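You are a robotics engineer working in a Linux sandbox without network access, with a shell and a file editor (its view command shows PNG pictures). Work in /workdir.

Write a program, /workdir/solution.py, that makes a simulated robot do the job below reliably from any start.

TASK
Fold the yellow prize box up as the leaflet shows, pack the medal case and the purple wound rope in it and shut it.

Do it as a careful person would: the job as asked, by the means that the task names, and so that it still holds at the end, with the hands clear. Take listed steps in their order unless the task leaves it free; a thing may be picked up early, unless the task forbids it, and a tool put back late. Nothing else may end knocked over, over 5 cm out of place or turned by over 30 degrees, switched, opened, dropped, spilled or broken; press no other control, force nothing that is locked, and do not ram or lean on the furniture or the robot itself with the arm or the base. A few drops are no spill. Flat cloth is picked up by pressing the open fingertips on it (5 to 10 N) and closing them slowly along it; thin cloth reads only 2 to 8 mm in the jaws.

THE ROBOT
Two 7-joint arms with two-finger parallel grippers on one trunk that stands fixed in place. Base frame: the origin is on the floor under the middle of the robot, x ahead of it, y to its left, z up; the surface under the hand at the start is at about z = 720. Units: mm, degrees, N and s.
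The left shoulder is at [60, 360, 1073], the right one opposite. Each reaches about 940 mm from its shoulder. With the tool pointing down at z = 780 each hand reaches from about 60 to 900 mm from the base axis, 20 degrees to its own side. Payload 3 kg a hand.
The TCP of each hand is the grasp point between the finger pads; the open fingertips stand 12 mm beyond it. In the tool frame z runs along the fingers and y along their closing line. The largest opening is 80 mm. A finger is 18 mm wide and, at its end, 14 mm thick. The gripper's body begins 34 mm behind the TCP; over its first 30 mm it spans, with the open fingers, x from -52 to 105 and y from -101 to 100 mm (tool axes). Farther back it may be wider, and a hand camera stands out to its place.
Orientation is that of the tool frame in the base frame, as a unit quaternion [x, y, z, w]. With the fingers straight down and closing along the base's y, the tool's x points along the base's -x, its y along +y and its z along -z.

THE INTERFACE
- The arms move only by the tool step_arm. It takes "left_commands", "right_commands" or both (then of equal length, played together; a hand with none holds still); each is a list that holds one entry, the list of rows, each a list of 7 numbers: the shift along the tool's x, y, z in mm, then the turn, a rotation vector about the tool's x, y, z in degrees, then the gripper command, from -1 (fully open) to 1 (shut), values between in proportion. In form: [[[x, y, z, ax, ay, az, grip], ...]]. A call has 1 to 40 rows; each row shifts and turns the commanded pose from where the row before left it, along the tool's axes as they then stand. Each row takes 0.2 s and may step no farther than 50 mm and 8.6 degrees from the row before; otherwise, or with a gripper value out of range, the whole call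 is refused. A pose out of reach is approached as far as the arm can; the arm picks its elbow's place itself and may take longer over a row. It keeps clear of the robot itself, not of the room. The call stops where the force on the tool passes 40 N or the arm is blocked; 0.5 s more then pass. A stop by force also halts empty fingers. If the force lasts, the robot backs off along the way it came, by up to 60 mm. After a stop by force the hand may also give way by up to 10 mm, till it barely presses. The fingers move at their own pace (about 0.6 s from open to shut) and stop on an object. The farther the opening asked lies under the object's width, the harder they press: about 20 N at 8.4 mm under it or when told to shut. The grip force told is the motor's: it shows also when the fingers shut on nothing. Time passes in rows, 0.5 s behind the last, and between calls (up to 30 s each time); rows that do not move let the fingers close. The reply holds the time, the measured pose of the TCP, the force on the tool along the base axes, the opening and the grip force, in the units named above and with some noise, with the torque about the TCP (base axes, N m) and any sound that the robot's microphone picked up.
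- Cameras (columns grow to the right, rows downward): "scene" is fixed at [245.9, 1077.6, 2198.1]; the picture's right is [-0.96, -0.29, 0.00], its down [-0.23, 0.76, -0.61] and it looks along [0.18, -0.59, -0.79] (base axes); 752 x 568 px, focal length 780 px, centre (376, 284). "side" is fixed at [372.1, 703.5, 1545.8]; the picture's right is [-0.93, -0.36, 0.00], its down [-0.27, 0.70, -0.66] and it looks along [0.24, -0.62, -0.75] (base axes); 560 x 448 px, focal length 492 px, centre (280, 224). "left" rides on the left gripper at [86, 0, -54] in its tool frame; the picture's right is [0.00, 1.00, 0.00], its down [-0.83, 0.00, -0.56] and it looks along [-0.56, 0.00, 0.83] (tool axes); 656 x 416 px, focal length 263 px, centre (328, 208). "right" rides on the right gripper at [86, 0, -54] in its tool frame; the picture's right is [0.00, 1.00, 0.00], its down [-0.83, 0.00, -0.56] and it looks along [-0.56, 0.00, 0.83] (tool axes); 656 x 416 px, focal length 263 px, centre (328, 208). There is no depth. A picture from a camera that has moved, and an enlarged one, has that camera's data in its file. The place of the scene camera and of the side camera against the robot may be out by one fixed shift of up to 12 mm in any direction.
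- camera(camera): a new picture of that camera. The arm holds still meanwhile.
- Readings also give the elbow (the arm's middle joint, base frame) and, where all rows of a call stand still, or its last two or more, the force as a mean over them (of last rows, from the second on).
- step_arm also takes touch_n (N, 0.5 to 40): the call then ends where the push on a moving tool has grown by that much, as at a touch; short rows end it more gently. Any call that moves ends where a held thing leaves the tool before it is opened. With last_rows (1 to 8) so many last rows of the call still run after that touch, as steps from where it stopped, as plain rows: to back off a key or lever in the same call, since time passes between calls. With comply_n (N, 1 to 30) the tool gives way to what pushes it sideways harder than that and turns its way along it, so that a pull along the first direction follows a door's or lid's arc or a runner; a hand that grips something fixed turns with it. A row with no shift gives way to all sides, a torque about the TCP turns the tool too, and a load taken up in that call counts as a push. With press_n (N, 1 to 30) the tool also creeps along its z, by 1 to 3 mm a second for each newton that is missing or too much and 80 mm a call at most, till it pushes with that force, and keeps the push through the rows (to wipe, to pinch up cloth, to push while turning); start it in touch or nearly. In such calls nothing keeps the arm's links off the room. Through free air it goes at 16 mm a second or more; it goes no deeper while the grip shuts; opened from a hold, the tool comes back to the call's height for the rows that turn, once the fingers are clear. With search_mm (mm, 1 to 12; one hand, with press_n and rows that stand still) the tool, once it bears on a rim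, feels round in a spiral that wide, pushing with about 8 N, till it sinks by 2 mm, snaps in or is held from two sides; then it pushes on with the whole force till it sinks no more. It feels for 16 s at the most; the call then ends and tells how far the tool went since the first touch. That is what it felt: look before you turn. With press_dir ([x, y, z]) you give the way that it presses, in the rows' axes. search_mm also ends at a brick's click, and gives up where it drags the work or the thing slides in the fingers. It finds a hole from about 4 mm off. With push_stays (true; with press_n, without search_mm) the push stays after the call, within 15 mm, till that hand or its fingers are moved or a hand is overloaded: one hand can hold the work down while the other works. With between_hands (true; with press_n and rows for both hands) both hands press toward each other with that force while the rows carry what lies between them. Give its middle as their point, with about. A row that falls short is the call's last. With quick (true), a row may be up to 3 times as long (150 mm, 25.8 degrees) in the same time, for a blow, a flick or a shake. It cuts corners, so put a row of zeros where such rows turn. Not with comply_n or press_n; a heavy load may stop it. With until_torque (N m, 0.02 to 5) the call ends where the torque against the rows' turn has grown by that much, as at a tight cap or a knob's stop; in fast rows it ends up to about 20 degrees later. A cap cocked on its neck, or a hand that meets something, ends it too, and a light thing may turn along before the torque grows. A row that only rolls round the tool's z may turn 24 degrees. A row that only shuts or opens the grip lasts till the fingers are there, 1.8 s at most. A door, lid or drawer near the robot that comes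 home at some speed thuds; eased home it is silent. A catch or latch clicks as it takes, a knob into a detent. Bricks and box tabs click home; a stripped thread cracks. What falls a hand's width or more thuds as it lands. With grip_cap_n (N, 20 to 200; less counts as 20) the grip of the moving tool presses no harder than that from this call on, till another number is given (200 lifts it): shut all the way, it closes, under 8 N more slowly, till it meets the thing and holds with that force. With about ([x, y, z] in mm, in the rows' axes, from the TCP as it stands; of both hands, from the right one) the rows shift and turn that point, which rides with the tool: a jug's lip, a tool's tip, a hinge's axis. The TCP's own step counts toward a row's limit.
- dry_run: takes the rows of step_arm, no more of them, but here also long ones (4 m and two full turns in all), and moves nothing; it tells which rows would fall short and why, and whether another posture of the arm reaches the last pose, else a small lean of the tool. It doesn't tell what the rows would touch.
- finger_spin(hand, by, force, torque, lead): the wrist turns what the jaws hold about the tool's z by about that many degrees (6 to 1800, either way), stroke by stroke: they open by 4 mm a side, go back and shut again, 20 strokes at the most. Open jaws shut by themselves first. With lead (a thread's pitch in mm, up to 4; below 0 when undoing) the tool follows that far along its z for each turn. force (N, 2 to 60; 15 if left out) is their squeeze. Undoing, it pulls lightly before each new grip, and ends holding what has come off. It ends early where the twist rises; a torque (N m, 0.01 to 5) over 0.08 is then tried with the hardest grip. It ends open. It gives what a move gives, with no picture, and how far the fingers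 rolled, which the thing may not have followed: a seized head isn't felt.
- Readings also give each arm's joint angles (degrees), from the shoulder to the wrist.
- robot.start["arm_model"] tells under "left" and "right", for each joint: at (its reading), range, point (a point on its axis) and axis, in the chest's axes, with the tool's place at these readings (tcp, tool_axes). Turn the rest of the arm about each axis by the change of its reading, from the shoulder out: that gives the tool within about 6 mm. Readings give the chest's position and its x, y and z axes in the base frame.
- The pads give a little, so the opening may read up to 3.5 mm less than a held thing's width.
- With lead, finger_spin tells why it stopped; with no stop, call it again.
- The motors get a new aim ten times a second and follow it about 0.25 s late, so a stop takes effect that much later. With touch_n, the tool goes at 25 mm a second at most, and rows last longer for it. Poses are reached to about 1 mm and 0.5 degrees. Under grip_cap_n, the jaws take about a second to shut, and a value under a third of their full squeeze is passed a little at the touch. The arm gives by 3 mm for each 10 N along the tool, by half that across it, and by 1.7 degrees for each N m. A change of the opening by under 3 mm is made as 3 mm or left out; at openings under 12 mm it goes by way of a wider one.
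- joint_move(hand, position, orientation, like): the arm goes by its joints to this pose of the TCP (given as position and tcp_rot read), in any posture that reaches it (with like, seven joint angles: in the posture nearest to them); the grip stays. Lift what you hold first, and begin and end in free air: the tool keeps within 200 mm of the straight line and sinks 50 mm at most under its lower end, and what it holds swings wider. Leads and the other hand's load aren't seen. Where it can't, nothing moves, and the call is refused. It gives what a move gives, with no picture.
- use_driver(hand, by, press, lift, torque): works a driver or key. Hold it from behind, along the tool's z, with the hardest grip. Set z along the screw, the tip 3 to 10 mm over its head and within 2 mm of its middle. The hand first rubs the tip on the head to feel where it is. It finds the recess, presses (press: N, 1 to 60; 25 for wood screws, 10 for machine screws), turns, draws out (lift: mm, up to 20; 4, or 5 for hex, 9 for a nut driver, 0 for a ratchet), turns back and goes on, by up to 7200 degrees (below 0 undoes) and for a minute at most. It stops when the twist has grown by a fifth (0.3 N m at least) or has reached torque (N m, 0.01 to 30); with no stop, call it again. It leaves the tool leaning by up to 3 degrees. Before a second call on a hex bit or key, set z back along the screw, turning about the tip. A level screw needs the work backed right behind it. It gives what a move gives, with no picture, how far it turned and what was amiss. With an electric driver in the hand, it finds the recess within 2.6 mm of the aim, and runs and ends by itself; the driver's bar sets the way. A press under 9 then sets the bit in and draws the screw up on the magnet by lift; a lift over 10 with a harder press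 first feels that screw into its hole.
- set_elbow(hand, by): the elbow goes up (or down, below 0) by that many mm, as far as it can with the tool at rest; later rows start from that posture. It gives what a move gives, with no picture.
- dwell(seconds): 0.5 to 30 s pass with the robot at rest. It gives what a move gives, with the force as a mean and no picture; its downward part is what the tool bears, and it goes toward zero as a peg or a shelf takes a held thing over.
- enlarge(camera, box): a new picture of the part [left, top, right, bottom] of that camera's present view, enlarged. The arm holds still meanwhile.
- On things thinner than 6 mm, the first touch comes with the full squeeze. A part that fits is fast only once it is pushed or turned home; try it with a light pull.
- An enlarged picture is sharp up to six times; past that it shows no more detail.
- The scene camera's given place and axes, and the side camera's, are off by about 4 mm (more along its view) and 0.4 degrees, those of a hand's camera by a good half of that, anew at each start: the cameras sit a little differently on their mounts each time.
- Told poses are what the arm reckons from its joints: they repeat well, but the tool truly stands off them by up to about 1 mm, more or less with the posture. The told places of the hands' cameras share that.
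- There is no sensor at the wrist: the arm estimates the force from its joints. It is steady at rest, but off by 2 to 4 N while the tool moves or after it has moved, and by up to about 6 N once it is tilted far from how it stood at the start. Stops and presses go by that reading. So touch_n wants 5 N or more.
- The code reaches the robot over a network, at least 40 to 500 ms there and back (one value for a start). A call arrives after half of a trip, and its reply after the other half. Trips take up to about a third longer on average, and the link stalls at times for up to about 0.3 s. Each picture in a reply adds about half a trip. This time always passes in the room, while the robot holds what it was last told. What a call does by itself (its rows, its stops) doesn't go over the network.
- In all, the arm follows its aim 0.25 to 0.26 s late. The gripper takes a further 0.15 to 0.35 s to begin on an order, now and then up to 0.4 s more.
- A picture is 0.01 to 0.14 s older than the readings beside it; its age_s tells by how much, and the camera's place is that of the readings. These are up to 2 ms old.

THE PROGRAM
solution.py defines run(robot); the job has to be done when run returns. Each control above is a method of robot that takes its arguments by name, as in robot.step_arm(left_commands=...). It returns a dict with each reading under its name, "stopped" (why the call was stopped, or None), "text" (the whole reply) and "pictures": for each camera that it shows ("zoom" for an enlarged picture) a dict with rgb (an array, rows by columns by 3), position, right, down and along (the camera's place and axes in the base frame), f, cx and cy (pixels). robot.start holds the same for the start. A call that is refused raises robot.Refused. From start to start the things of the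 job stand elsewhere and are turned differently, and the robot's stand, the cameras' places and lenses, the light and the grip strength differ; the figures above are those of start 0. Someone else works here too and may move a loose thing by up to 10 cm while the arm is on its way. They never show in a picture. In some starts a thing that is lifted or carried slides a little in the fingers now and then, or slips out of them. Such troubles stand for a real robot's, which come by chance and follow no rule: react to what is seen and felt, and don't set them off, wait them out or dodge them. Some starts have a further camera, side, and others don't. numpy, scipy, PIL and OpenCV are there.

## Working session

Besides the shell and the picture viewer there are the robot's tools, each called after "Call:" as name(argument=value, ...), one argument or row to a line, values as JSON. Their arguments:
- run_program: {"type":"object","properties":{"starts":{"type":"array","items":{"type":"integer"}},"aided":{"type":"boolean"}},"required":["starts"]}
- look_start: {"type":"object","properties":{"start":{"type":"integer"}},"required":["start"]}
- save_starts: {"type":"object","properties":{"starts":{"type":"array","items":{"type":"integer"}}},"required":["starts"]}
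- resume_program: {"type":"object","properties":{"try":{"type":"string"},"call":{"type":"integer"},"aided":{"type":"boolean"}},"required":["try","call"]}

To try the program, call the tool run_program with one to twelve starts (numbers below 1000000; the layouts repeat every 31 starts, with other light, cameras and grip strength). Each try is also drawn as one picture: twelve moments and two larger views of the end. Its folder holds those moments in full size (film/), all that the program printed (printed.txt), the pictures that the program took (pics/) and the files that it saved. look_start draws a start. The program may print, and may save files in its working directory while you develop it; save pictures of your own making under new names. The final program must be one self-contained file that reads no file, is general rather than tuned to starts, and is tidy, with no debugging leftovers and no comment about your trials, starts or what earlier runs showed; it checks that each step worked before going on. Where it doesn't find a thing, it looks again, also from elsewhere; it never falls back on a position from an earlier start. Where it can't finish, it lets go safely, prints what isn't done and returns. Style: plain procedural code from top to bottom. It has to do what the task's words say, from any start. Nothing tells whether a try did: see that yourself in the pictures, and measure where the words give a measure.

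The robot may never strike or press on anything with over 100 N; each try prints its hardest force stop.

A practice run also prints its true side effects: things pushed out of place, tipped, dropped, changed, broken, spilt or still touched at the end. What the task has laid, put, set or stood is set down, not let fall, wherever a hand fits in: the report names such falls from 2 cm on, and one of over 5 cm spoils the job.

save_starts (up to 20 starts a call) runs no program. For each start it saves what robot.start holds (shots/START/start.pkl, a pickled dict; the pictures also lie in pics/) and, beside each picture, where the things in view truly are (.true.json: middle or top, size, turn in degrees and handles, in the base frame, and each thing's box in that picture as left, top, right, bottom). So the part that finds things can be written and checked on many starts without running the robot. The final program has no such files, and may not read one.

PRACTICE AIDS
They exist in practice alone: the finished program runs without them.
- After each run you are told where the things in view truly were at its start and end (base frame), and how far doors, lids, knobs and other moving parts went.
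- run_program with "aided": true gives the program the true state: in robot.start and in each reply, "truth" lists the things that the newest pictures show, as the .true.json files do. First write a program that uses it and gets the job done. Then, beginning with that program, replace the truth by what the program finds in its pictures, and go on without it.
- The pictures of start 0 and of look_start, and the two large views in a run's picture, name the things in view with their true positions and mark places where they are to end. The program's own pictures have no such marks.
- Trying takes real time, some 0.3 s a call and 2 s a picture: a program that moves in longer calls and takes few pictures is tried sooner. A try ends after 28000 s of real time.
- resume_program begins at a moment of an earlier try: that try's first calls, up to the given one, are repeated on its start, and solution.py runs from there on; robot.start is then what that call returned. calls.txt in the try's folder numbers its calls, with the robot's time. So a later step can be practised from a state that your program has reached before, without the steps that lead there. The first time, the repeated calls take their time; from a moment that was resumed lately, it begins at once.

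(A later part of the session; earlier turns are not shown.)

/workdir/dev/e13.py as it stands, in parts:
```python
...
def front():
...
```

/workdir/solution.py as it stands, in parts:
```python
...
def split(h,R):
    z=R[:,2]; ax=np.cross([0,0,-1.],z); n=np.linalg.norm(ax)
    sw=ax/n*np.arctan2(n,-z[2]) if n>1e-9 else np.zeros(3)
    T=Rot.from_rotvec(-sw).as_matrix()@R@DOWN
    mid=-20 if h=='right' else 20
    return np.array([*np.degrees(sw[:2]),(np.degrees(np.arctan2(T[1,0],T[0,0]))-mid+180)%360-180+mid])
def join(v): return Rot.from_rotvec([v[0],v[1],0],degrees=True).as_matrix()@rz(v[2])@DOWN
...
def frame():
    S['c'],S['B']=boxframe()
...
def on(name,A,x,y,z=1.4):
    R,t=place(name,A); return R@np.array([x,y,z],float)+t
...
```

```bash
cd /workdir; python3 - <<'E'
import json,glob
for s in range(31):
    T={}
    for f in glob.glob(f'shots/{s}/pics/*.true.json'):
        d=json.load(open(f)); d=d['things'] if isinstance(d,dict) else d
        for x in d: T[x['name']]=x
    if s==0:
        for k,v in T.items():
            if not k.startswith('yellow prize box '): print(k,v)
E
cat plan.py | head -60; cat shots/0/pics/*scene.json
```

```text
yellow prize box {'name': 'yellow prize box', 'centre': [582.0, 120.0, 721.0], 'size': [206.0, 111.0, 3.0], 'yaw': -52.0, 'tilt': 0, 'foot_top_z': [720.0, 723.0], 'box': [153, 123, 290, 239]}
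medal case {'name': 'medal case', 'centre': [542.0, -258.0, 728.0], 'size': [52.0, 70.0, 17.0], 'yaw': 31.0, 'tilt': 0, 'foot_top_z': [720.0, 737.0]}
purple wound rope {'name': 'purple wound rope', 'centre': [705.0, 406.0, 736.0], 'size': [57.0, 144.0, 33.0], 'yaw': -161.0, 'tilt': 0, 'foot_top_z': [720.0, 753.0], 'box': [346, 231, 428, 268]}
import numpy as np,pickle,cv2
from scipy.spatial.transform import Rotation as Rot
from scipy.optimize import least_squares
exec(open('dev/lib0.py').read());exec(open('dev/lib1.py').read());exec(open('dev/model.py').read())
def samples(poly,s=3.):
    poly=np.array(poly,float);lo,hi=poly.min(0),poly.max(0)
    g=np.array([(x,y) for x in np.arange(lo[0],hi[0],s*2) for y in np.arange(lo[1],hi[1],s*2)])
    g=[p for p in g if cv2.pointPolygonTest(poly.astype('f4'),(float(p[0]),float(p[1])),False)>0]
    for a,b in zip(poly,np.roll(poly,-1,0)):
        n=int(np.linalg.norm(b-a)/s)+1; g+=[a+(b-a)*i/n for i in range(n)]
    return np.c_[np.array(g),np.full(len(g),1.4)]
SAM={n:samples(p[3]) for n,p in PANELS.items()}
def cloud(A,names=None):
    out=[];lab=[]
    for n in names or PANELS:
        R,t=place(n,A); out.append(SAM[n]@R.T+t); lab+=[n]*len(SAM[n])
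    return np.vstack(out),np.array(lab)
from scipy.spatial import ConvexHull
def box(xs,ys,zs): return np.array([(x,y,z) for x in xs for y in ys for z in zs],float)
def cyl(r,z0,z1): return np.array([(r*cosd(a),r*sind(a),z) for a in range(0,360,30) for z in(z0,z1)])
_c={}
def parts(g):
    if g in _c: return _c[g]
    Pp={}
    for s,n in((1,'+'),(-1,'-')):
        y=lambda *v:[s*(g/2+a) for a in v]
        Pp['pad'+n]=np.vstack([box((-9,9),y(0,14.5),(-5,9)),box((-6,6),y(0,14.5),(12,))])
        Pp['fing'+n]=np.vstack([box((-9,9),y(8,15),(-5,)),box((-10.5,10.5),y(18,26),(-22,))])
        Pp['carr'+n]=box((-10.5,10.5),y(9,26),(-22,-36))
    Pp['body']=np.vstack([box((-17,17),(-92,92),(-34,)),box((-21,21),(-102,102),(-44,)),box((-24,24),(-102,102),(-65,)),box((-29,29),(-96,96),(-100,)),box((-29,29),(-85,85),(-111,))])
    Pp['block']=box((-53,-30),(-17,17),(-45,-82))
    Pp['cam']=np.array([(x,y,z) for x,z in((96,-46),(111,-68),(91,-82),(76,-60)) for y in(-21,21)],float)
    Pp['brack']=np.array([(x,y,z) for x,z in((84,-68),(91,-82),(28,-95),(28,-86)) for y in(-12,12)],float)
    Pp['link7']=cyl(45,-111,-165)
    Pp['pilot']=box((-38,38),(-92,92),(-115,-150))
    Pp['link6']=cyl(50,-165,-270)
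    _c[g]={k:(v,ConvexHull(v).equations) for k,v in Pp.items()}
    return _c[g]
def clear(tp,O,g,pts,lab=None,skip=(),table=True,detail=False):
    """tp: fingertip middle, O: tool axes, both in the box frame"""
    q=(pts-(np.array(tp)-12*O[:,2]))@O; res={}
    near=np.linalg.norm(q-[0,0,-110],axis=1)<230
    q=q[near]
    for k,(v,e) in parts(g).items():
        d=(q@e[:,:3].T+e[:,3]).max(1)-1.4 if len(q) else np.array([99.])
        i=d.argmin(); best=(d[i],lab[near][i] if lab is not None and len(q) else '')
        if k.rstrip('+-') in skip or k in skip: best=(99,'')
        z=((v-[0,0,12])@O[2]+tp[2]).min()-3
        if table and z<best[0] and not k.startswith('pad'): best=(z,'table')
        res[k]=best
    if detail: return res
    k=min(res,key=lambda k:res[k][0]); return res[k][0],k,res[k][1]
def handpts(tp,O,g):
    out=[]
    for k,(v,e) in parts(g).items():
        H=ConvexHull(v)
        for s in H.simplices:
            for w in [(a,b,6-a-b) for a in range(7) for b in range(7-a)]: out.append(np.array(w)/6@v[s])
    return (np.array(out)-[0,0,12])@O.T+tp
AM=pickle.load(open('shots/18/start.pkl','rb'))['arm_model']
{"position": [245.9, 1077.6, 2198.1], "right": [-0.9577, -0.2877, 0.0], "down": [-0.2274, 0.7569, -0.6126], "along": [0.1762, -0.5868, -0.7904], "f": 780.3, "cx": 376.0, "cy": 284.0, "age_s": 0.035}
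```

```bash
cd /workdir; sed -n 60,140p plan.py; cat top.py; cat tfit.py; ls shots/0/pics; python3 -c "
import json;print(open('shots/0/pics/'+[f for f in __import__('os').listdir('shots/0/pics') if 'scene.true' in f][0]).read()[:600])"
```

```text
AM=pickle.load(open('shots/18/start.pkl','rb'))['arm_model']
def fk(h,q):
    m=AM[h];R=np.eye(3);t=np.zeros(3);pts=[]
    for i in range(7):
        p=np.array(m['point'][i]);pts.append(R@p+t+[0,0,1073])
        Q=Rot.from_rotvec(np.array(m['axis'][i])*np.radians(q[i]-m['at'][i])).as_matrix()
        t=R@(p-Q@p)+t;R=R@Q
    return R@m['tcp']+t+[0,0,1073],R@np.array(m['tool_axes']).T,np.array(pts)
def ik(h,p,R,q0=None):
    rg=np.array(AM[h]['range']);q0=np.array([10,20,10,125,0,45,-40.]) if q0 is None else np.array(q0,float)
    def f(q):
        a,B,_=fk(h,q); return np.r_[a-p,Rot.from_matrix(B@R.T).as_rotvec(degrees=True)*3,(q-q0)*.01]
    s=least_squares(f,np.clip(q0,rg[:,0]+5,rg[:,1]-5),bounds=(rg[:,0]+3,rg[:,1]-3),max_nfev=60)
    return s.x,np.linalg.norm(s.fun[:6])
def world(tp,O,c=(480,0),yaw=-90):
    B=rz(yaw);R=B@O; return np.array([*c,720.])+B@tp-12*R[:,2],R
import pickle,numpy as np,cv2,json,glob
from PIL import Image
def top(pic,z=720,s=0.36):
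    # up = +x, left = +y
    Y,X=np.meshgrid(np.arange(650,-650,-1/s),np.arange(1100,200,-1/s))
    P=np.stack([X,Y,0*X+z],-1)-pic['position']
    d=P@pic['along']
    u=pic['cx']+pic['f']*(P@pic['right'])/d;v=pic['cy']+pic['f']*(P@pic['down'])/d
    return cv2.remap(pic['rgb'],u.astype('f4')-.5,v.astype('f4')-.5,cv2.INTER_AREA),u,v
for part,rng in enumerate([range(0,16),range(16,31)]):
    ims=[]
    for s in rng:
        d=pickle.load(open(f'shots/{s}/start.pkl','rb'))
        L,u,v=top(d['pictures']['left']);R,u2,v2=top(d['pictures']['right'])
        m=(d['left_position'][1]+d['right_position'][1])/2
        k=int((650-m)*.36)
        im=np.hstack([L[:,:k],R[:,k:]])
        Sc,_,_=top(d['pictures']['scene'])
        bad=im.sum(2)==0; im[bad]=Sc[bad]
        for x in (400,600,800): cv2.line(im,(0,int((1100-x)*.36)),(468,int((1100-x)*.36)),(0,255,0),1)
        cv2.line(im,(234,0),(234,324),(0,255,0),1)
        cv2.putText(im,str(s),(5,25),0,0.9,(255,0,0),2)
        ims.append(im)
    while len(ims)%4: ims.append(np.zeros_like(ims[0]))
    Image.fromarray(np.vstack([np.hstack(ims[i:i+4]) for i in range(0,len(ims),4)])).save(f'pics/t{part}.png')
import json,glob,numpy as np
from collections import defaultdict
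D=defaultdict(list)
for s in range(31):
    T={}
    for f in glob.glob(f'shots/{s}/pics/*.true.json'):
        d=json.load(open(f))
        for x in (d if isinstance(d,list) else d.get('things',d)): T[x['name'].replace('yellow prize box ','')]=x
    b=T['yellow prize box']; c=np.array(b['centre'][:2]); a=np.radians(b['yaw'])
    if 'right inner wall' in T and 'left inner wall' in T:
        v=np.array(T['right inner wall']['centre'][:2])-T['left inner wall']['centre'][:2]; a=np.arctan2(v[1],v[0])
    R=np.array([[np.cos(a),np.sin(a)],[-np.sin(a),np.cos(a)]])
    for k,x in T.items():
        if 'now' in x: D[k].append([*R@(x['centre'][:2]-c),*R@(x['pivot'][:2]-c)])
for k in sorted(D): print(k,len(D[k]),np.mean(D[k],0).round(2),np.std(D[k],0).round(1))
000_left.json
000_left.png
000_left.true.json
000_right.json
000_right.png
000_right.true.json
000_scene.json
000_scene.png
000_scene.true.json
000_side.json
000_side.png
000_side.true.json
{"time_s": 0.0, "things": [{"name": "yellow prize box", "centre": [582.0, 120.0, 721.0], "size": [206.0, 111.0, 3.0], "yaw": -52.0, "tilt": 0, "foot_top_z": [720.0, 723.0], "box": [318, 289, 396, 373]}, {"name": "medal case", "centre": [542.0, -258.0, 728.0], "size": [52.0, 70.0, 17.0], "yaw": 31.0, "tilt": 0, "foot_top_z": [720.0, 737.0], "box": [410, 202, 429, 225]}, {"name": "yellow prize box inside", "top": [585.0, 122.0, 723.0], "size": [162.0, 84.0], "yaw": -52.0}, {"name": "purple wound rope", "centre": [705.0, 406.0, 736.0], "size": [57.0, 144.0, 33.0], "yaw": -161.0, "tilt": 0, "foot_
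```

View /workdir/pics/t0.png

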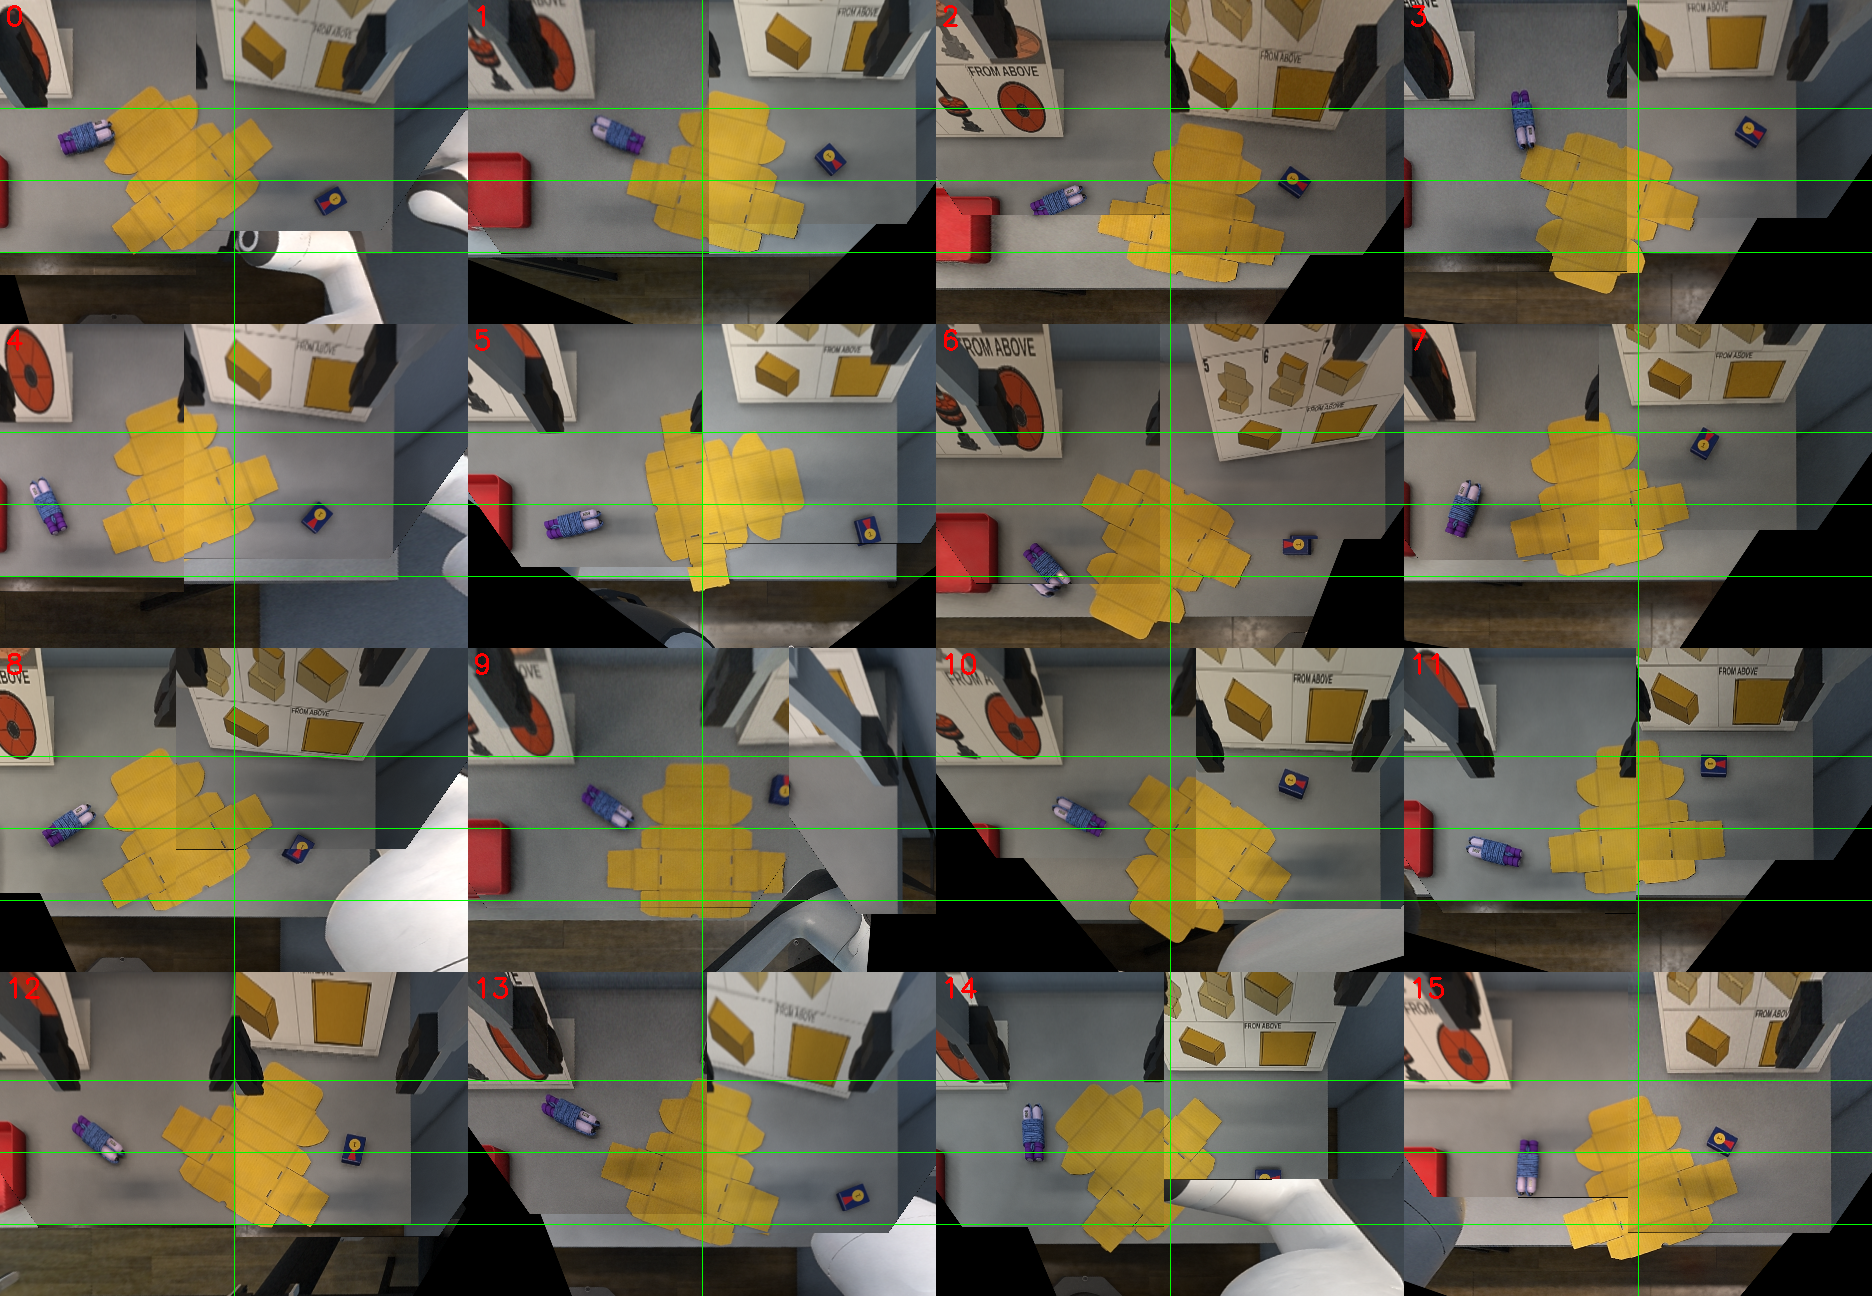

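View /workdir/pics/t1.png

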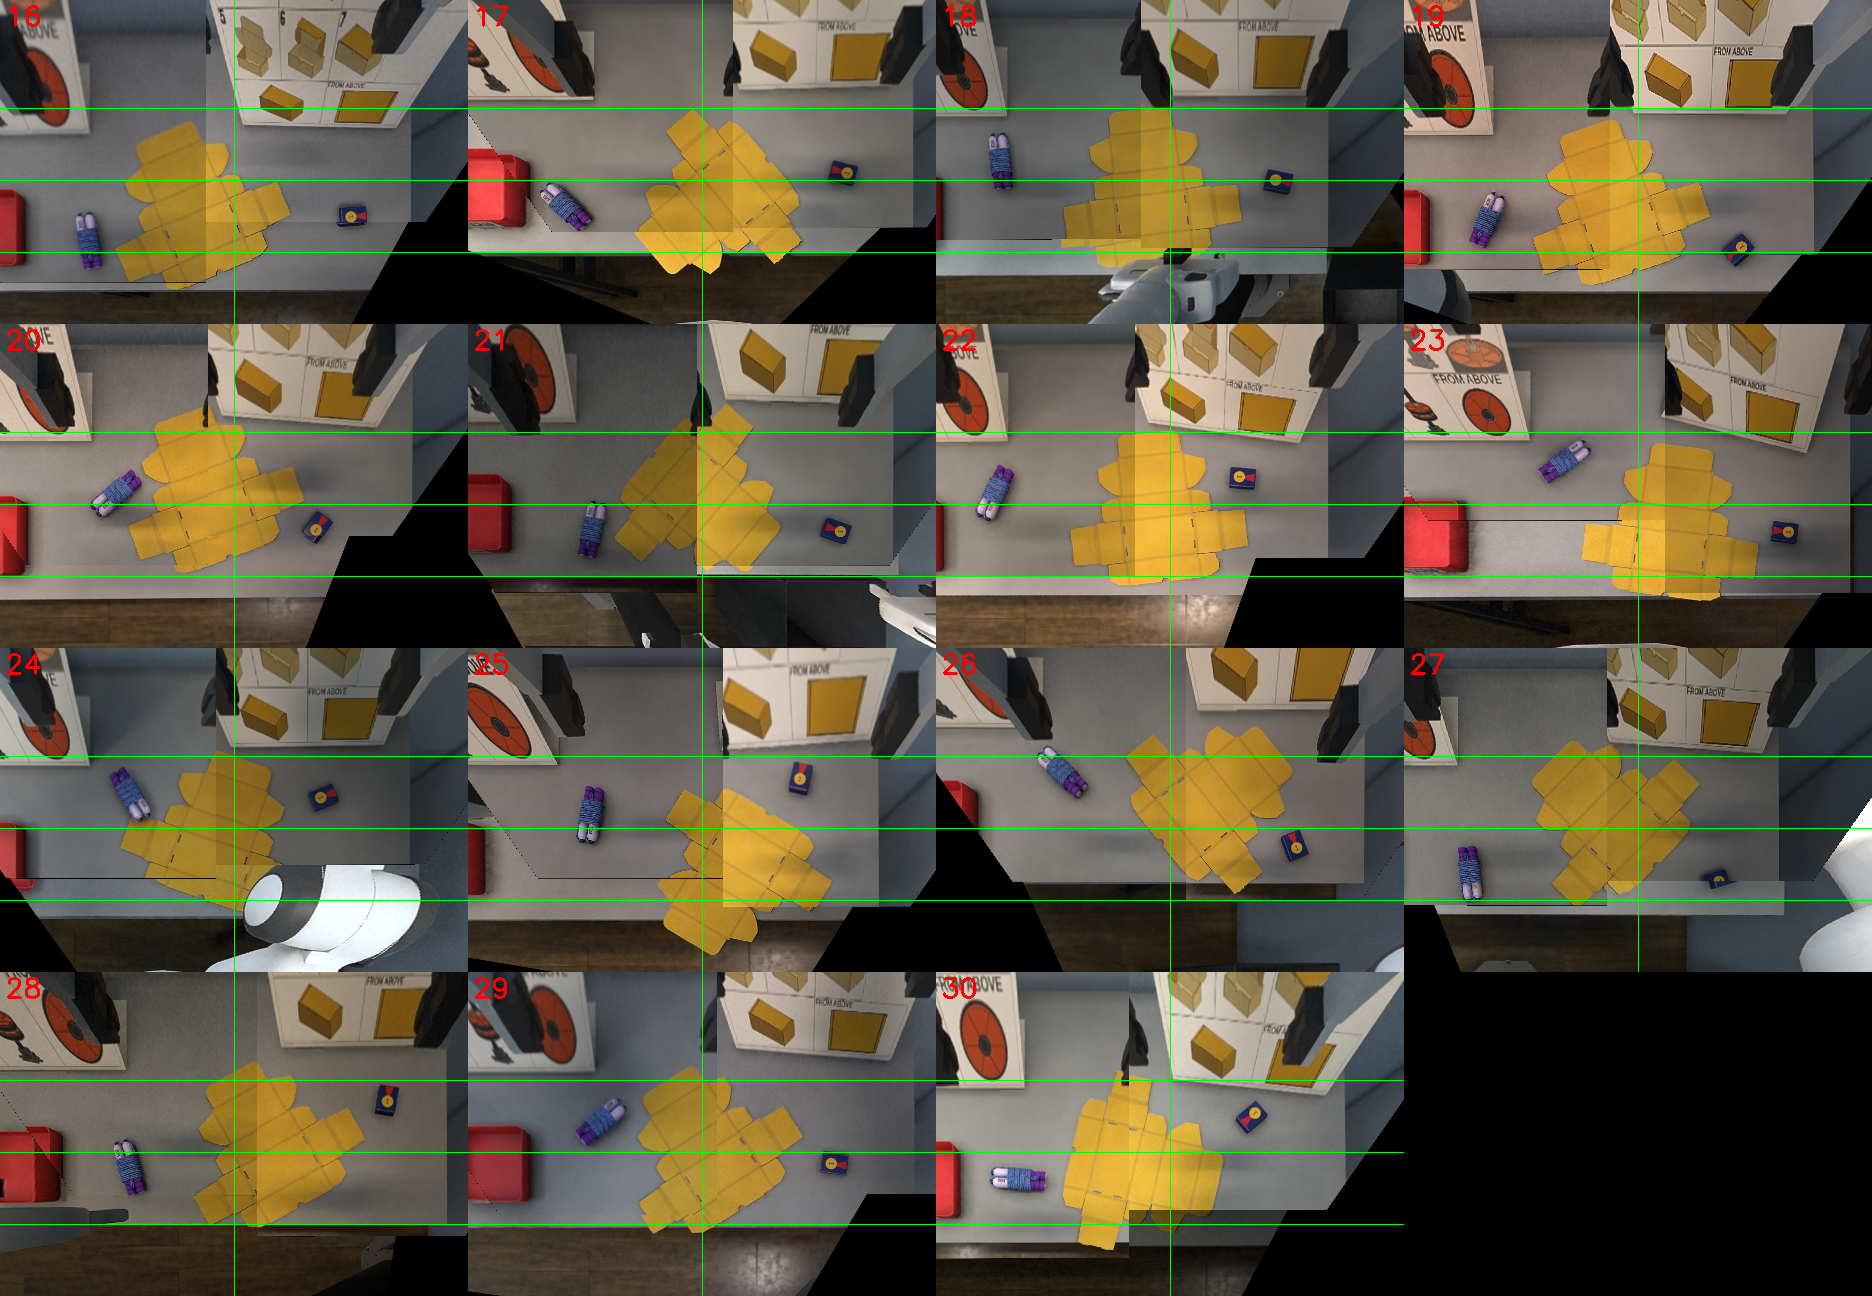

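```bash
mkdir -p /workdir/src; cd /workdir; cat > src/a_base.py <<'E'
"""Fold up the yellow prize box, pack the medal case and the rope in it, and shut it.

Box frame: the origin is under the middle of the box's floor, X runs to its right wall, Y to its
back wall and the lid, Z up. A side is +1 for right and -1 for left. Units are mm, degrees and N.
"""
import cv2
import numpy as np
from scipy.optimize import least_squares
from scipy.spatial.transform import Rotation

TABLE = 720.0
SIDES = {"left": -1, "right": 1}
DOWN = np.diag([-1.0, 1.0, -1.0])
UPRIGHT_POSTURE = [-2, 36, 25, 125, -35, 26, 52]
LEVEL_POSTURE = [-5, 35, 15, 122, 95, 80, 25]

link = {}  # the robot, its latest reply and the clicks heard
aim = {}   # for each hand, the commanded position, axes and opening
box = {}   # the box's x, y and yaw, and the angle of each crease


class Miss(Exception):
    """A step did not go as planned."""


# ---------------------------------------------------------------- geometry

def sin(angle):
    return np.sin(np.radians(angle))


def cos(angle):
    return np.cos(np.radians(angle))


def unit(angle):
    return np.array([cos(angle), sin(angle)])


def wrap(angle, middle=0.0, period=360.0):
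    return (angle - middle + period / 2) % period - period / 2 + middle


def turn(axis, angle):
    x, y, z = axis
    cross = np.array([[0, -z, y], [z, 0, -x], [-y, x, 0]], float)
    return np.eye(3) + sin(angle) * cross + (1 - cos(angle)) * cross @ cross


def rz(angle):
    return turn((0, 0, 1), angle)


def hand_axes(yaw=0, lean_x=0, lean_y=0, side=1):
    """Tool axes in the box frame. Unturned, the jaws close along X and the camera is in front."""
    return turn((0, 1, 0), side * lean_x) @ turn((1, 0, 0), -lean_y) @ rz(90 + side * yaw) @ DOWN


def in_room(point, state=None):
    state = state or box
    return np.asarray(point, float) @ rz(state["yaw"]).T + [state["x"], state["y"], TABLE]


def in_box(point):
    return (np.asarray(point, float) - [box["x"], box["y"], TABLE]) @ rz(box["yaw"])


def tips(x, y, z, axes, opening=None):
    """The waypoint that puts the point between the fingertips at x, y, z in the box frame."""
    axes = rz(box["yaw"]) @ axes
    return in_room([x, y, z + 0.6]) - 12 * axes[:, 2], axes, opening


def over_table(place, height, yaw, opening=None):
    """The waypoint with the fingers straight down and their tips that high over a place."""
    return np.array([place[0], place[1], TABLE + 12.6 + height]), rz(yaw) @ DOWN, opening


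def slowly(waypoint, speed):
    return (*waypoint[:3], speed)


# ---------------------------------------------------------------- moving the hands

def hands_for(side):
    """The hand at that side, and the other one."""
    return ("right", "left") if side > 0 else ("left", "right")


def call(tool, **arguments):
    reply = getattr(link["robot"], tool)(**arguments)
    link["reply"] = reply
    link["clicks"] += reply["text"].count("click")
    return reply


def measured(hand):
    reply = link["reply"]
    axes = Rotation.from_quat(reply[hand + "_tcp_rot"]).as_matrix()
    return np.array(reply[hand + "_position"], float), axes


def measured_tips(hand):
    position, axes = measured(hand)
    return in_box(position + 12 * axes[:, 2]) - [0, 0, 0.6]


def jaw_gap(hand):
    return link["reply"][hand + "_gripper_width"]


def take_aim(*hands):
    """Count further moves from where these hands are."""
    for hand in hands:
        aim[hand] = (*measured(hand), aim[hand][2])


def lean_and_twist(hand, axes):
    """Tool axes as a lean from the vertical and a twist within the wrist's range."""
    pivot = np.cross([0, 0, -1.0], axes[:, 2])
    size = np.linalg.norm(pivot)
    lean = pivot / max(size, 1e-9) * np.degrees(np.arctan2(size, -axes[2, 2]))
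    rest = Rotation.from_rotvec(-lean, degrees=True).as_matrix() @ axes @ DOWN
    twist = np.degrees(np.arctan2(rest[1, 0], rest[0, 0]))
    return np.array([lean[0], lean[1], wrap(twist, -20 * SIDES[hand])])


def plan_rows(ways, speed, spin):
    """Cut each hand's waypoints into equally many poses, one for each row."""
    poses = {hand: [] for hand in ways}
    last = {hand: aim[hand] for hand in ways}
    for index in range(max(len(way) for way in ways.values())):
        legs, seconds = {}, 0.2
        for hand, way in ways.items():
            point = (*way[min(index, len(way) - 1)], None, None, None)
            goal = tuple(last[hand][k] if point[k] is None else point[k] for k in range(3))
            start = np.r_[last[hand][0], lean_and_twist(hand, last[hand][1])]
            change = np.r_[goal[0], lean_and_twist(hand, goal[1])] - start
            seconds = max(seconds, np.linalg.norm(change[:3]) / (point[3] or speed),
                          np.linalg.norm(change[3:]) / spin)
            legs[hand], last[hand] = (start, change), goal
        count = int(np.ceil(seconds / 0.2 - 1e-6))
        for hand, (start, change) in legs.items():
            for row in range(1, count + 1):
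                pose = start + change * row / count
                lean = Rotation.from_rotvec([pose[3], pose[4], 0], degrees=True).as_matrix()
                poses[hand].append((pose[:3], lean @ rz(pose[5]) @ DOWN, last[hand][2]))
    return poses


def move_both(ways, speed=120, spin=35, wait=0, **options):
    """Take hands through waypoints (position, axes, opening, speed); what is None stays as it is.

    Returns whether a touch ended the move; any other stop, or falling short, is a Miss.
    """
    ways = {hand: way if isinstance(way, list) else [way] for hand, way in ways.items()}
    poses = {hand: way + way[-1:] * wait for hand, way in plan_rows(ways, speed, spin).items()}
    for first in range(0, max(len(way) for way in poses.values()), 40):
        commands = {}
        for hand, way in poses.items():
            rows = []
            for position, axes, opening in way[first:first + 40]:
                shift = aim[hand][1].T @ (position - aim[hand][0])
                roll = Rotation.from_matrix(aim[hand][1].T @ axes).as_rotvec(degrees=True)
                rows.append([*shift.tolist(), *roll.tolist(), float(np.clip(1 - opening / 40, -1, 1))])
                aim[hand] = (position, axes, opening)
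            commands[hand + "_commands"] = [rows]
        stopped = call("step_arm", **commands, **options)["stopped"]
        if stopped or "press_n" in options:
            take_aim(*ways)
        if stopped and "touch_n" in options:
            return True
        if stopped:
            raise Miss(stopped)
    for hand in ways:
        if np.linalg.norm(measured(hand)[0] - aim[hand][0]) > 14:
            take_aim(hand)
            raise Miss(f"the {hand} hand fell short")
    return False


def move(hand, way, **options):
    return move_both({hand: way}, **options)


def hover(ways):
    """Move through free air, and take out what the aim has drifted."""
    move_both(ways, speed=170, spin=40, wait=1)
    take_aim(*ways)


def shifted(hand, x=0, y=0, z=0):
    """The waypoint that far from the hand's aim, along the box's axes."""
    return (aim[hand][0] + rz(box["yaw"]) @ [x, y, z],)


def along(hand, direction):
    """A direction of the box frame in the tool's axes."""
    return (aim[hand][1].T @ rz(box["yaw"]) @ direction).tolist()


def stay(hand, rows, **options):
    return move(hand, (None,), wait=rows, **options)


def set_jaws(hand, opening, wait=3, **options):
    move(hand, (None, None, opening), wait=wait, **options)


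def change_posture(hand, waypoint, posture):
    """Go to a waypoint by the joints, in the posture nearest to the given one."""
    try:
        call("joint_move", hand=hand, position=waypoint[0].tolist(),
             orientation=Rotation.from_matrix(waypoint[1]).as_quat().tolist(), like=posture)
    except link["robot"].Refused:
        move(hand, waypoint)
    take_aim(hand)


def rise(hands, height):
    """Lift hands straight up till their TCP is at least that high over the table."""
    take_aim(*hands)
    ways = {hand: (np.r_[aim[hand][0][:2], TABLE + height],) for hand in hands
            if aim[hand][0][2] < TABLE + height - 5}
    if ways:
        hover(ways)


E
cat > src/b_model.py <<'E'
# ---------------------------------------------------------------- the blank

CARD = 2.8
BLANK_MIDDLE = (0, 50, 0)


def blank_panels():
    """Each panel's parent, a point of its crease, the way out from there, and its flat outline."""
    def both_halves(half):
        return half + [(-x, y) for x, y in reversed(half)]

    panels = {
        "floor": (None, None, None, both_halves([(103.2, -55.5), (103.2, 55.5)])),
        "front wall": ("floor", (0, -55.5), (0, -1), both_halves([(100, -55.5), (100, -122.3)])),
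        "back wall": ("floor", (0, 55.5), (0, 1), both_halves([(100, 55.5), (100, 122.5)])),
        "lid": ("back wall", (0, 122.5), (0, 1), both_halves([(92, 122.5), (92, 230.2)])),
        "tuck flap": ("lid", (0, 230.2), (0, 1),
                      both_halves([(86.5, 230.2), (86.5, 271), (81, 285), (66.5, 291)])),
    }
    ear = [(100, 59), (145, 59), (150, 64), (150, 106), (126, 119), (100, 120)]
    outer = [(103.2, -55.5), (113, -57), (170.3, -57), (170.3, 57), (113, 57), (103.2, 55.5)]
    top = [(170.3, -53), (177.1, -53), (177.1, 53), (170.3, 53)]
    inner = [(177.1, -53), (240.5, -50), (240.5, 50), (177.1, 53)]
    wing = [(92, 125), (100, 125.5), (110, 128.5), (126, 139), (140, 155), (149, 170), (149, 203), (92, 222)]
    for name, side in SIDES.items():
        for part, parent, outline in (
                ("front ear", "front wall", [(x, -y) for x, y in ear]), ("back ear", "back wall", ear),
                ("outer wall", "floor", outer), ("wall top", name + " outer wall", top),
                ("inner wall", name + " wall top", inner), ("lid wing", "lid", wing)):
            outline = [(side * x, y) for x, y in outline]
            panels[f"{name} {part}"] = (parent, (outline[0][0], 0), (side, 0), outline)
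    return panels


PANELS = blank_panels()
CREASES = [name for name in PANELS if name != "floor"]


def folded(state):
    """For each panel, the turn and the shift that take its flat points to the folded ones."""
    places = {"floor": (np.eye(3), np.zeros(3))}
    for name in CREASES:
        parent, crease, out, _ = PANELS[name]
        axes, shift = places[parent]
        pivot = np.array([*crease, CARD / 2])
        fold = turn((out[1], -out[0], 0), state[name])
        places[name] = (axes @ fold, axes @ (pivot - fold @ pivot) + shift)
    return places


def on_panel(name, x, y, state=None):
    axes, shift = folded(state or box)[name]
    return axes @ [x, y, CARD / 2] + shift


E
cat > src/c_vision.py <<'E'
# ---------------------------------------------------------------- looking

def viewpoint(hand, yaw=60, distance=200, height=320):
    """A waypoint from which the hand's camera looks down on the box from its own side."""
    side = SIDES[hand]
    middle = in_room(BLANK_MIDDLE if box["back wall"] < 45 else (0, 20, 0))[:2]
    return over_table(middle - distance * unit(side * yaw), height, side * yaw, 80)


def side_viewpoint(hand):
    side = SIDES[hand]
    return tips(side * 230, -40, 240, hand_axes(-90, 60, 0, side), 80)


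def survey(*creases, hands=tuple(SIDES)):
    """Lift the hands to their viewpoints; find the box anew, with the angles of these creases."""
    rise(hands, 150 if box["back wall"] < 25 else 270)
    hover({hand: viewpoint(hand) for hand in hands})
    for hand in hands:
        change_posture(hand, viewpoint(hand), UPRIGHT_POSTURE)
    locate_box(hands, creases)


def survey_from_sides(*creases):
    hover({hand: [tips(side * 230, -6, max(measured_tips(hand)[2], 130), hand_axes(-90, 86, 0, side)),
                  side_viewpoint(hand)] for hand, side in SIDES.items()})
    locate_box(tuple(SIDES), creases)


E
cat > src/d_fold.py <<'E'
# ---------------------------------------------------------------- sliding the blank

def slide_blank(middle, yaw):
    """Slide the flat blank under two fingertips till its middle is at that place, at that yaw."""
    goal = np.array([*middle, TABLE]) - rz(yaw) @ [0, 20, 0]
    for _ in range(12):
        pivot = in_room((0, 30, 0))
        turning = wrap(yaw - box["yaw"])
        if np.linalg.norm(goal - pivot) < 15 and abs(turning) < 6:
            return
        way = np.array([*middle, TABLE]) - in_room(BLANK_MIDDLE)
        turning = 0 if np.linalg.norm(way) > 60 else np.clip(1.1 * turning, -56, 56)
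        way = np.array([*middle, TABLE]) - rz(box["yaw"] + turning) @ [0, 20, 0] - pivot

        def finger(side, height):
            swing = rz(-turning / 2)
            axes = swing @ turn((1, 0, 0), 15 * side) @ DOWN
            return pivot + swing @ [0, -115 * side, height] - 12 * axes[:, 2], axes, 0

        try:
            hover({hand: finger(side, 80) for hand, side in SIDES.items()})
            move_both({hand: [finger(side, 25), slowly(finger(side, 10), 30)] for hand, side in SIDES.items()})
            move_both({hand: (None,) for hand in SIDES}, wait=8, press_n=4)
            move_both({hand: [(pivot + way * part + rz(turning * part) @ (aim[hand][0] - pivot),
                               rz(turning * part) @ aim[hand][1]) for part in np.linspace(0, 1, 7)[1:]]
                       for hand in SIDES}, speed=35, spin=15, press_n=4)
        except Miss:
            pass
        survey()
    raise Miss("the blank does not slide to the work place")


def front_wall_y():
    return on_panel("front wall", 0, -105)[1]


def carry_blank(x, y, yaw):
    """Take the blank by its front wall and slide it to that place and yaw."""
    for _ in range(4):
        turning = wrap(yaw - box["yaw"])
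        if np.hypot(x - box["x"], y - box["y"]) < 10 and abs(turning) < 5:
            return
        axes = hand_axes(-90)
        pivot = in_room(BLANK_MIDDLE)
        way = in_room(BLANK_MIDDLE, {"x": x, "y": y, "yaw": yaw}) - pivot
        try:
            hover({"right": tips(30, front_wall_y(), 110, axes, 40)})
            move("right", tips(30, front_wall_y(), 45, axes))
            pinch("right", 200)
            position, axes, _ = aim["right"]
            move("right", [(pivot + way * part + rz(turning * part) @ (position - pivot) + [0, 0, 1.5],
                            rz(turning * part) @ axes) for part in np.linspace(0, 1, 7)], speed=90)
            move("right", shifted("right", z=-1.5))
        except Miss:
            pass
        set_jaws("right", 40)
        survey("front wall")
    raise Miss("the blank does not follow its front wall")


# ---------------------------------------------------------------- folding flaps

FINGERTIP = np.array([(x, y, z) for y in (-13, 13) for x, z in ((-9, -2), (9, -2), (-7, 0), (7, 0))])


def pinch(hand, force, waypoint=(None, None)):
    """Shut the jaws on card, and make sure that it is between them."""
    move(hand, (*waypoint[:2], 0), speed=20, wait=6, grip_cap_n=force)
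    if jaw_gap(hand) < 1.2:
        raise Miss(f"the {hand} hand pinched nothing")


def hold_flat(hand, x, y, axes, opening, force):
    """Hold flat card down under the open fingertips."""
    z = CARD - min((axes @ [a, b, 0])[2] for a in (-8, 8) for b in (-opening / 2 - 13, opening / 2 + 13))
    move(hand, [tips(x, y, z + 18, axes, opening), slowly(tips(x, y, z + 3, axes), 30),
                slowly(tips(x, y, z - force / 3.5, axes), 6)], wait=2)


def against_flap(crease, out, length, axes, angle, overlap):
    """Where the shut fingertips bear on a flap raised by that angle, reaching in over its edge."""
    corners = FINGERTIP @ axes.T
    up = np.array([0, 0, 1.0])
    normal = out * sin(angle) - up * cos(angle)
    radial = out * cos(angle) + up * sin(angle)
    edge = crease + up * CARD / 2 + radial * length
    down = axes[:, 2]
    if down @ normal > 0:
        face = np.cross(np.cross(down, out), down)
        face /= np.linalg.norm(face)
        return edge + normal * CARD / 2 * (angle > 45) + down * overlap - face * (corners @ face).min()
    depth = corners @ normal
    weight = np.exp((depth.min() - depth) / 1.5)
    corner = weight @ corners / weight.sum()
    corner += normal * (depth.min() - corner @ normal)
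    return edge - radial * overlap + normal * CARD / 2 - out * (corner @ out) - up * corner[2]


def peel_flap(hand, crease, out, length, axes, hold, force, top, tilt):
    """Push the shut fingers against a flat flap's cut edge, and lift it by friction."""
    def beyond_edge(gap, z):
        return tips(*(crease + out * (length + 13 + gap))[:2], z, axes, 0)

    move(hand, [beyond_edge(6, 20), slowly(beyond_edge(6, 3), 30)])
    move(hand, slowly(beyond_edge(6, -4), 6), touch_n=5)
    level = measured_tips(hand)[2] + 0.3
    if level > 2:
        raise Miss("the finger came down on the card")
    inward = along(hand, -out)
    move(hand, beyond_edge(6, level), speed=15)
    hold()
    for _ in range(4):
        move(hand, beyond_edge(2, level), speed=15)
        stay(hand, 6, press_n=force, press_dir=inward)
        offset = (measured_tips(hand) - crease) @ out - 13 - length
        if offset < -9:
            raise Miss("the finger missed the flap's edge")
        arc = []
        for angle in (2, 4, 7, 10, 14, 18, 22, 26, 30, *range(35, top + 1, 5)):
            leant = turn((-out[1], out[0], 0), np.interp(length * sin(angle), [3, 22], [0, tilt])) @ axes
            point = against_flap(crease, out, length, leant, angle, CARD / 2) + out * offset
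            arc.append(tips(point[0], point[1], point[2] + level, leant, 0))
        move(hand, arc, speed=35, wait=2, press_n=force, press_dir=inward)
        overshoot = (in_box(arc[-1][0]) - in_box(aim[hand][0])) @ out
        move(hand, shifted(hand, *out * (length * (1 - cos(top)) + 8 + max(overshoot, 0))), speed=60)
        if overshoot < 6:
            return
        move(hand, [beyond_edge(6, 20), slowly(beyond_edge(6, 3), 30), slowly(beyond_edge(6, level), 6)],
             speed=60)


def fold_flap(hand, crease, out, length, axes_at, start, final, overlap, creep):
    """Push a raised flap well past upright, so that it springs back to about upright."""
    def at(angle, reach):
        return tips(*against_flap(crease, out, length, axes_at(angle), angle, reach), axes_at(angle), 0)

    def forward(angle):
        return at(angle, min(overlap + creep * max(0, angle - 112), length * sin(min(angle, 90)) - 5))

    start = min(start, max(start - 8, 15))
    position, axes, _ = forward(start)
    clear = rz(box["yaw"]) @ out * 8
    move(hand, [(position + 2 * clear + [0, 0, 40], axes, 0), (position + clear + [0, 0, 12],),
                slowly((position + clear, None, None), 30)])
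    move(hand, [forward(angle) for angle in (*np.arange(start, final, 5), final)], speed=50, wait=27)
    move(hand, [at(angle, overlap + creep * (final - 112)) for angle in np.arange(final, 79, -5)], speed=50)
    move(hand, shifted(hand, *out * 15))


def back_off(hand, x=0, y=0, z=0):
    """After a miss, draw a hand away along the box's axes."""
    take_aim(hand)
    try:
        move(hand, shifted(hand, x, y, z), speed=60)
    except Miss:
        pass


def raise_front_wall():
    crease, out = np.array([-42, -55.5, 0]), np.array([0, -1.0, 0])
    holding = hand_axes(-180, 0, 12)
    for _ in range(8):
        if box["front wall"] > 83:
            return
        try:
            if box["front wall"] < 10:
                hover({"left": tips(5, 8, 60, holding, 80), "right": tips(-42, -145, 60, hand_axes(-90), 0)})
                peel_flap("right", crease, out, 66.8, hand_axes(-90),
                          lambda: hold_flat("left", 5, 8, holding, 80, 21), force=8, top=45, tilt=20)
            else:
                pushing = hand_axes(0, 0, -30)
                hover({"left": tips(5, 38, 90, holding, 80), "right": tips(-42, -150, 110, pushing, 0)})
                hold_flat("left", 5, 38, holding, 80, 21)
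                fold_flap("right", crease, out, 66.8, lambda angle: pushing, box["front wall"],
                          final=158, overlap=10, creep=0.25)
        except Miss:
            back_off("right", y=-40)
        survey("front wall")
    raise Miss("the front wall does not stand")


def fold_back_ear(side):
    worker, holder = hands_for(side)
    ear = worker + " back ear"
    crease, out = np.array([100.0 * side, 84, 0]), np.array([side, 0.0, 0])
    holding = hand_axes(-90, -14, 0, side)

    def hold():
        hold_flat(holder, -55 * side, 100, holding, 40, 15)

    for _ in range(8):
        if box[ear] > 84:
            return
        try:
            hover({holder: tips(-55 * side, 100, 80, holding, 40), worker: tips(170 * side, 84, 80, hand_axes(), 0)})
            if box[ear] < 13:
                peel_flap(worker, crease, out, 50, hand_axes(), hold, force=7, top=50, tilt=10)
            else:
                hold()
                fold_flap(worker, crease, out, 50,
                          lambda angle: hand_axes(0, np.interp(angle, [90, 150], [0, 12]), 0, side),
                          box[ear], final=158, overlap=8, creep=0.15)
        except Miss:
            back_off(worker, x=40 * side)
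        survey(ear)
    raise Miss(f"the {ear} does not stand")


def over_front_wall(side):
    """Where the hand that steadies the front wall waits while the hand at that side works."""
    return tips(-40 * side, front_wall_y(), 110, hand_axes(-90, -15, -4, side), 40)


def pinch_front_wall(side):
    holder = hands_for(side)[1]
    axes = hand_axes(-90, -15, -4, side)
    move(holder, tips(-30 * side, front_wall_y(), 44, axes))
    pinch(holder, 30, tips(-30 * side, -58.3, 44, axes))


def fold_front_ear(side):
    worker, holder = hands_for(side)
    ear = worker + " front ear"

    def at(angle, z=42):
        stand_off = CARD / 2 + 9 * abs(sin(angle)) + 13 * abs(cos(angle))
        x, y = np.array([100, -58.3]) + 32 * unit(angle) + stand_off * unit(angle - 90)
        return tips(side * x, y, z, hand_axes(90, 10, 0, side), 0)

    for _ in range(4):
        if box[ear] > 82:
            return
        try:
            hover({holder: over_front_wall(side), worker: at(-50, 110)})
            pinch_front_wall(side)
            move(worker, [at(angle) for angle in (*range(-50, 158, 10), 158)], speed=50, wait=20)
            move(worker, [at(angle) for angle in range(150, 69, -10)] + [at(70, 100)], speed=60)
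        except Miss:
            back_off(worker, z=60)
        set_jaws(holder, 50)
        survey(ear, "front wall")
    raise Miss(f"the {ear} does not stay in")


# ---------------------------------------------------------------- the side walls

def at_side(side, point, lean, opening):
    """Fingertips at a point (out from the middle, up) of the box's cross section, jaws along X."""
    return tips(side * point[0], -5, point[1], hand_axes(0, lean, 0, side), opening)


def under_side_flap(side, angle, lean, opening, overlap, gap=0):
    """The edge of the side flap, raised by that angle, lies on the back of the inner finger."""
    edge = np.array([103.2, CARD / 2]) + (137.3 + gap) * unit(angle)
    return at_side(side, edge - overlap * unit(90 - lean) + (opening / 2 + 13.5) * unit(-lean), lean, opening)


def on_inner_wall(side, outer, bend, reach, lean, opening):
    """The inner fingertip bears on the inner wall, which is bent over from the outer wall."""
    point = (np.array([103.2, CARD / 2]) + 67.1 * unit(outer) + 6.8 * unit(outer + bend / 2)
             + reach * unit(outer + bend) + 8.9 * unit(outer + bend - 90))
    return at_side(side, point - 6 * unit(90 - lean) + (opening / 2 + 6.5) * unit(-lean), lean, opening)


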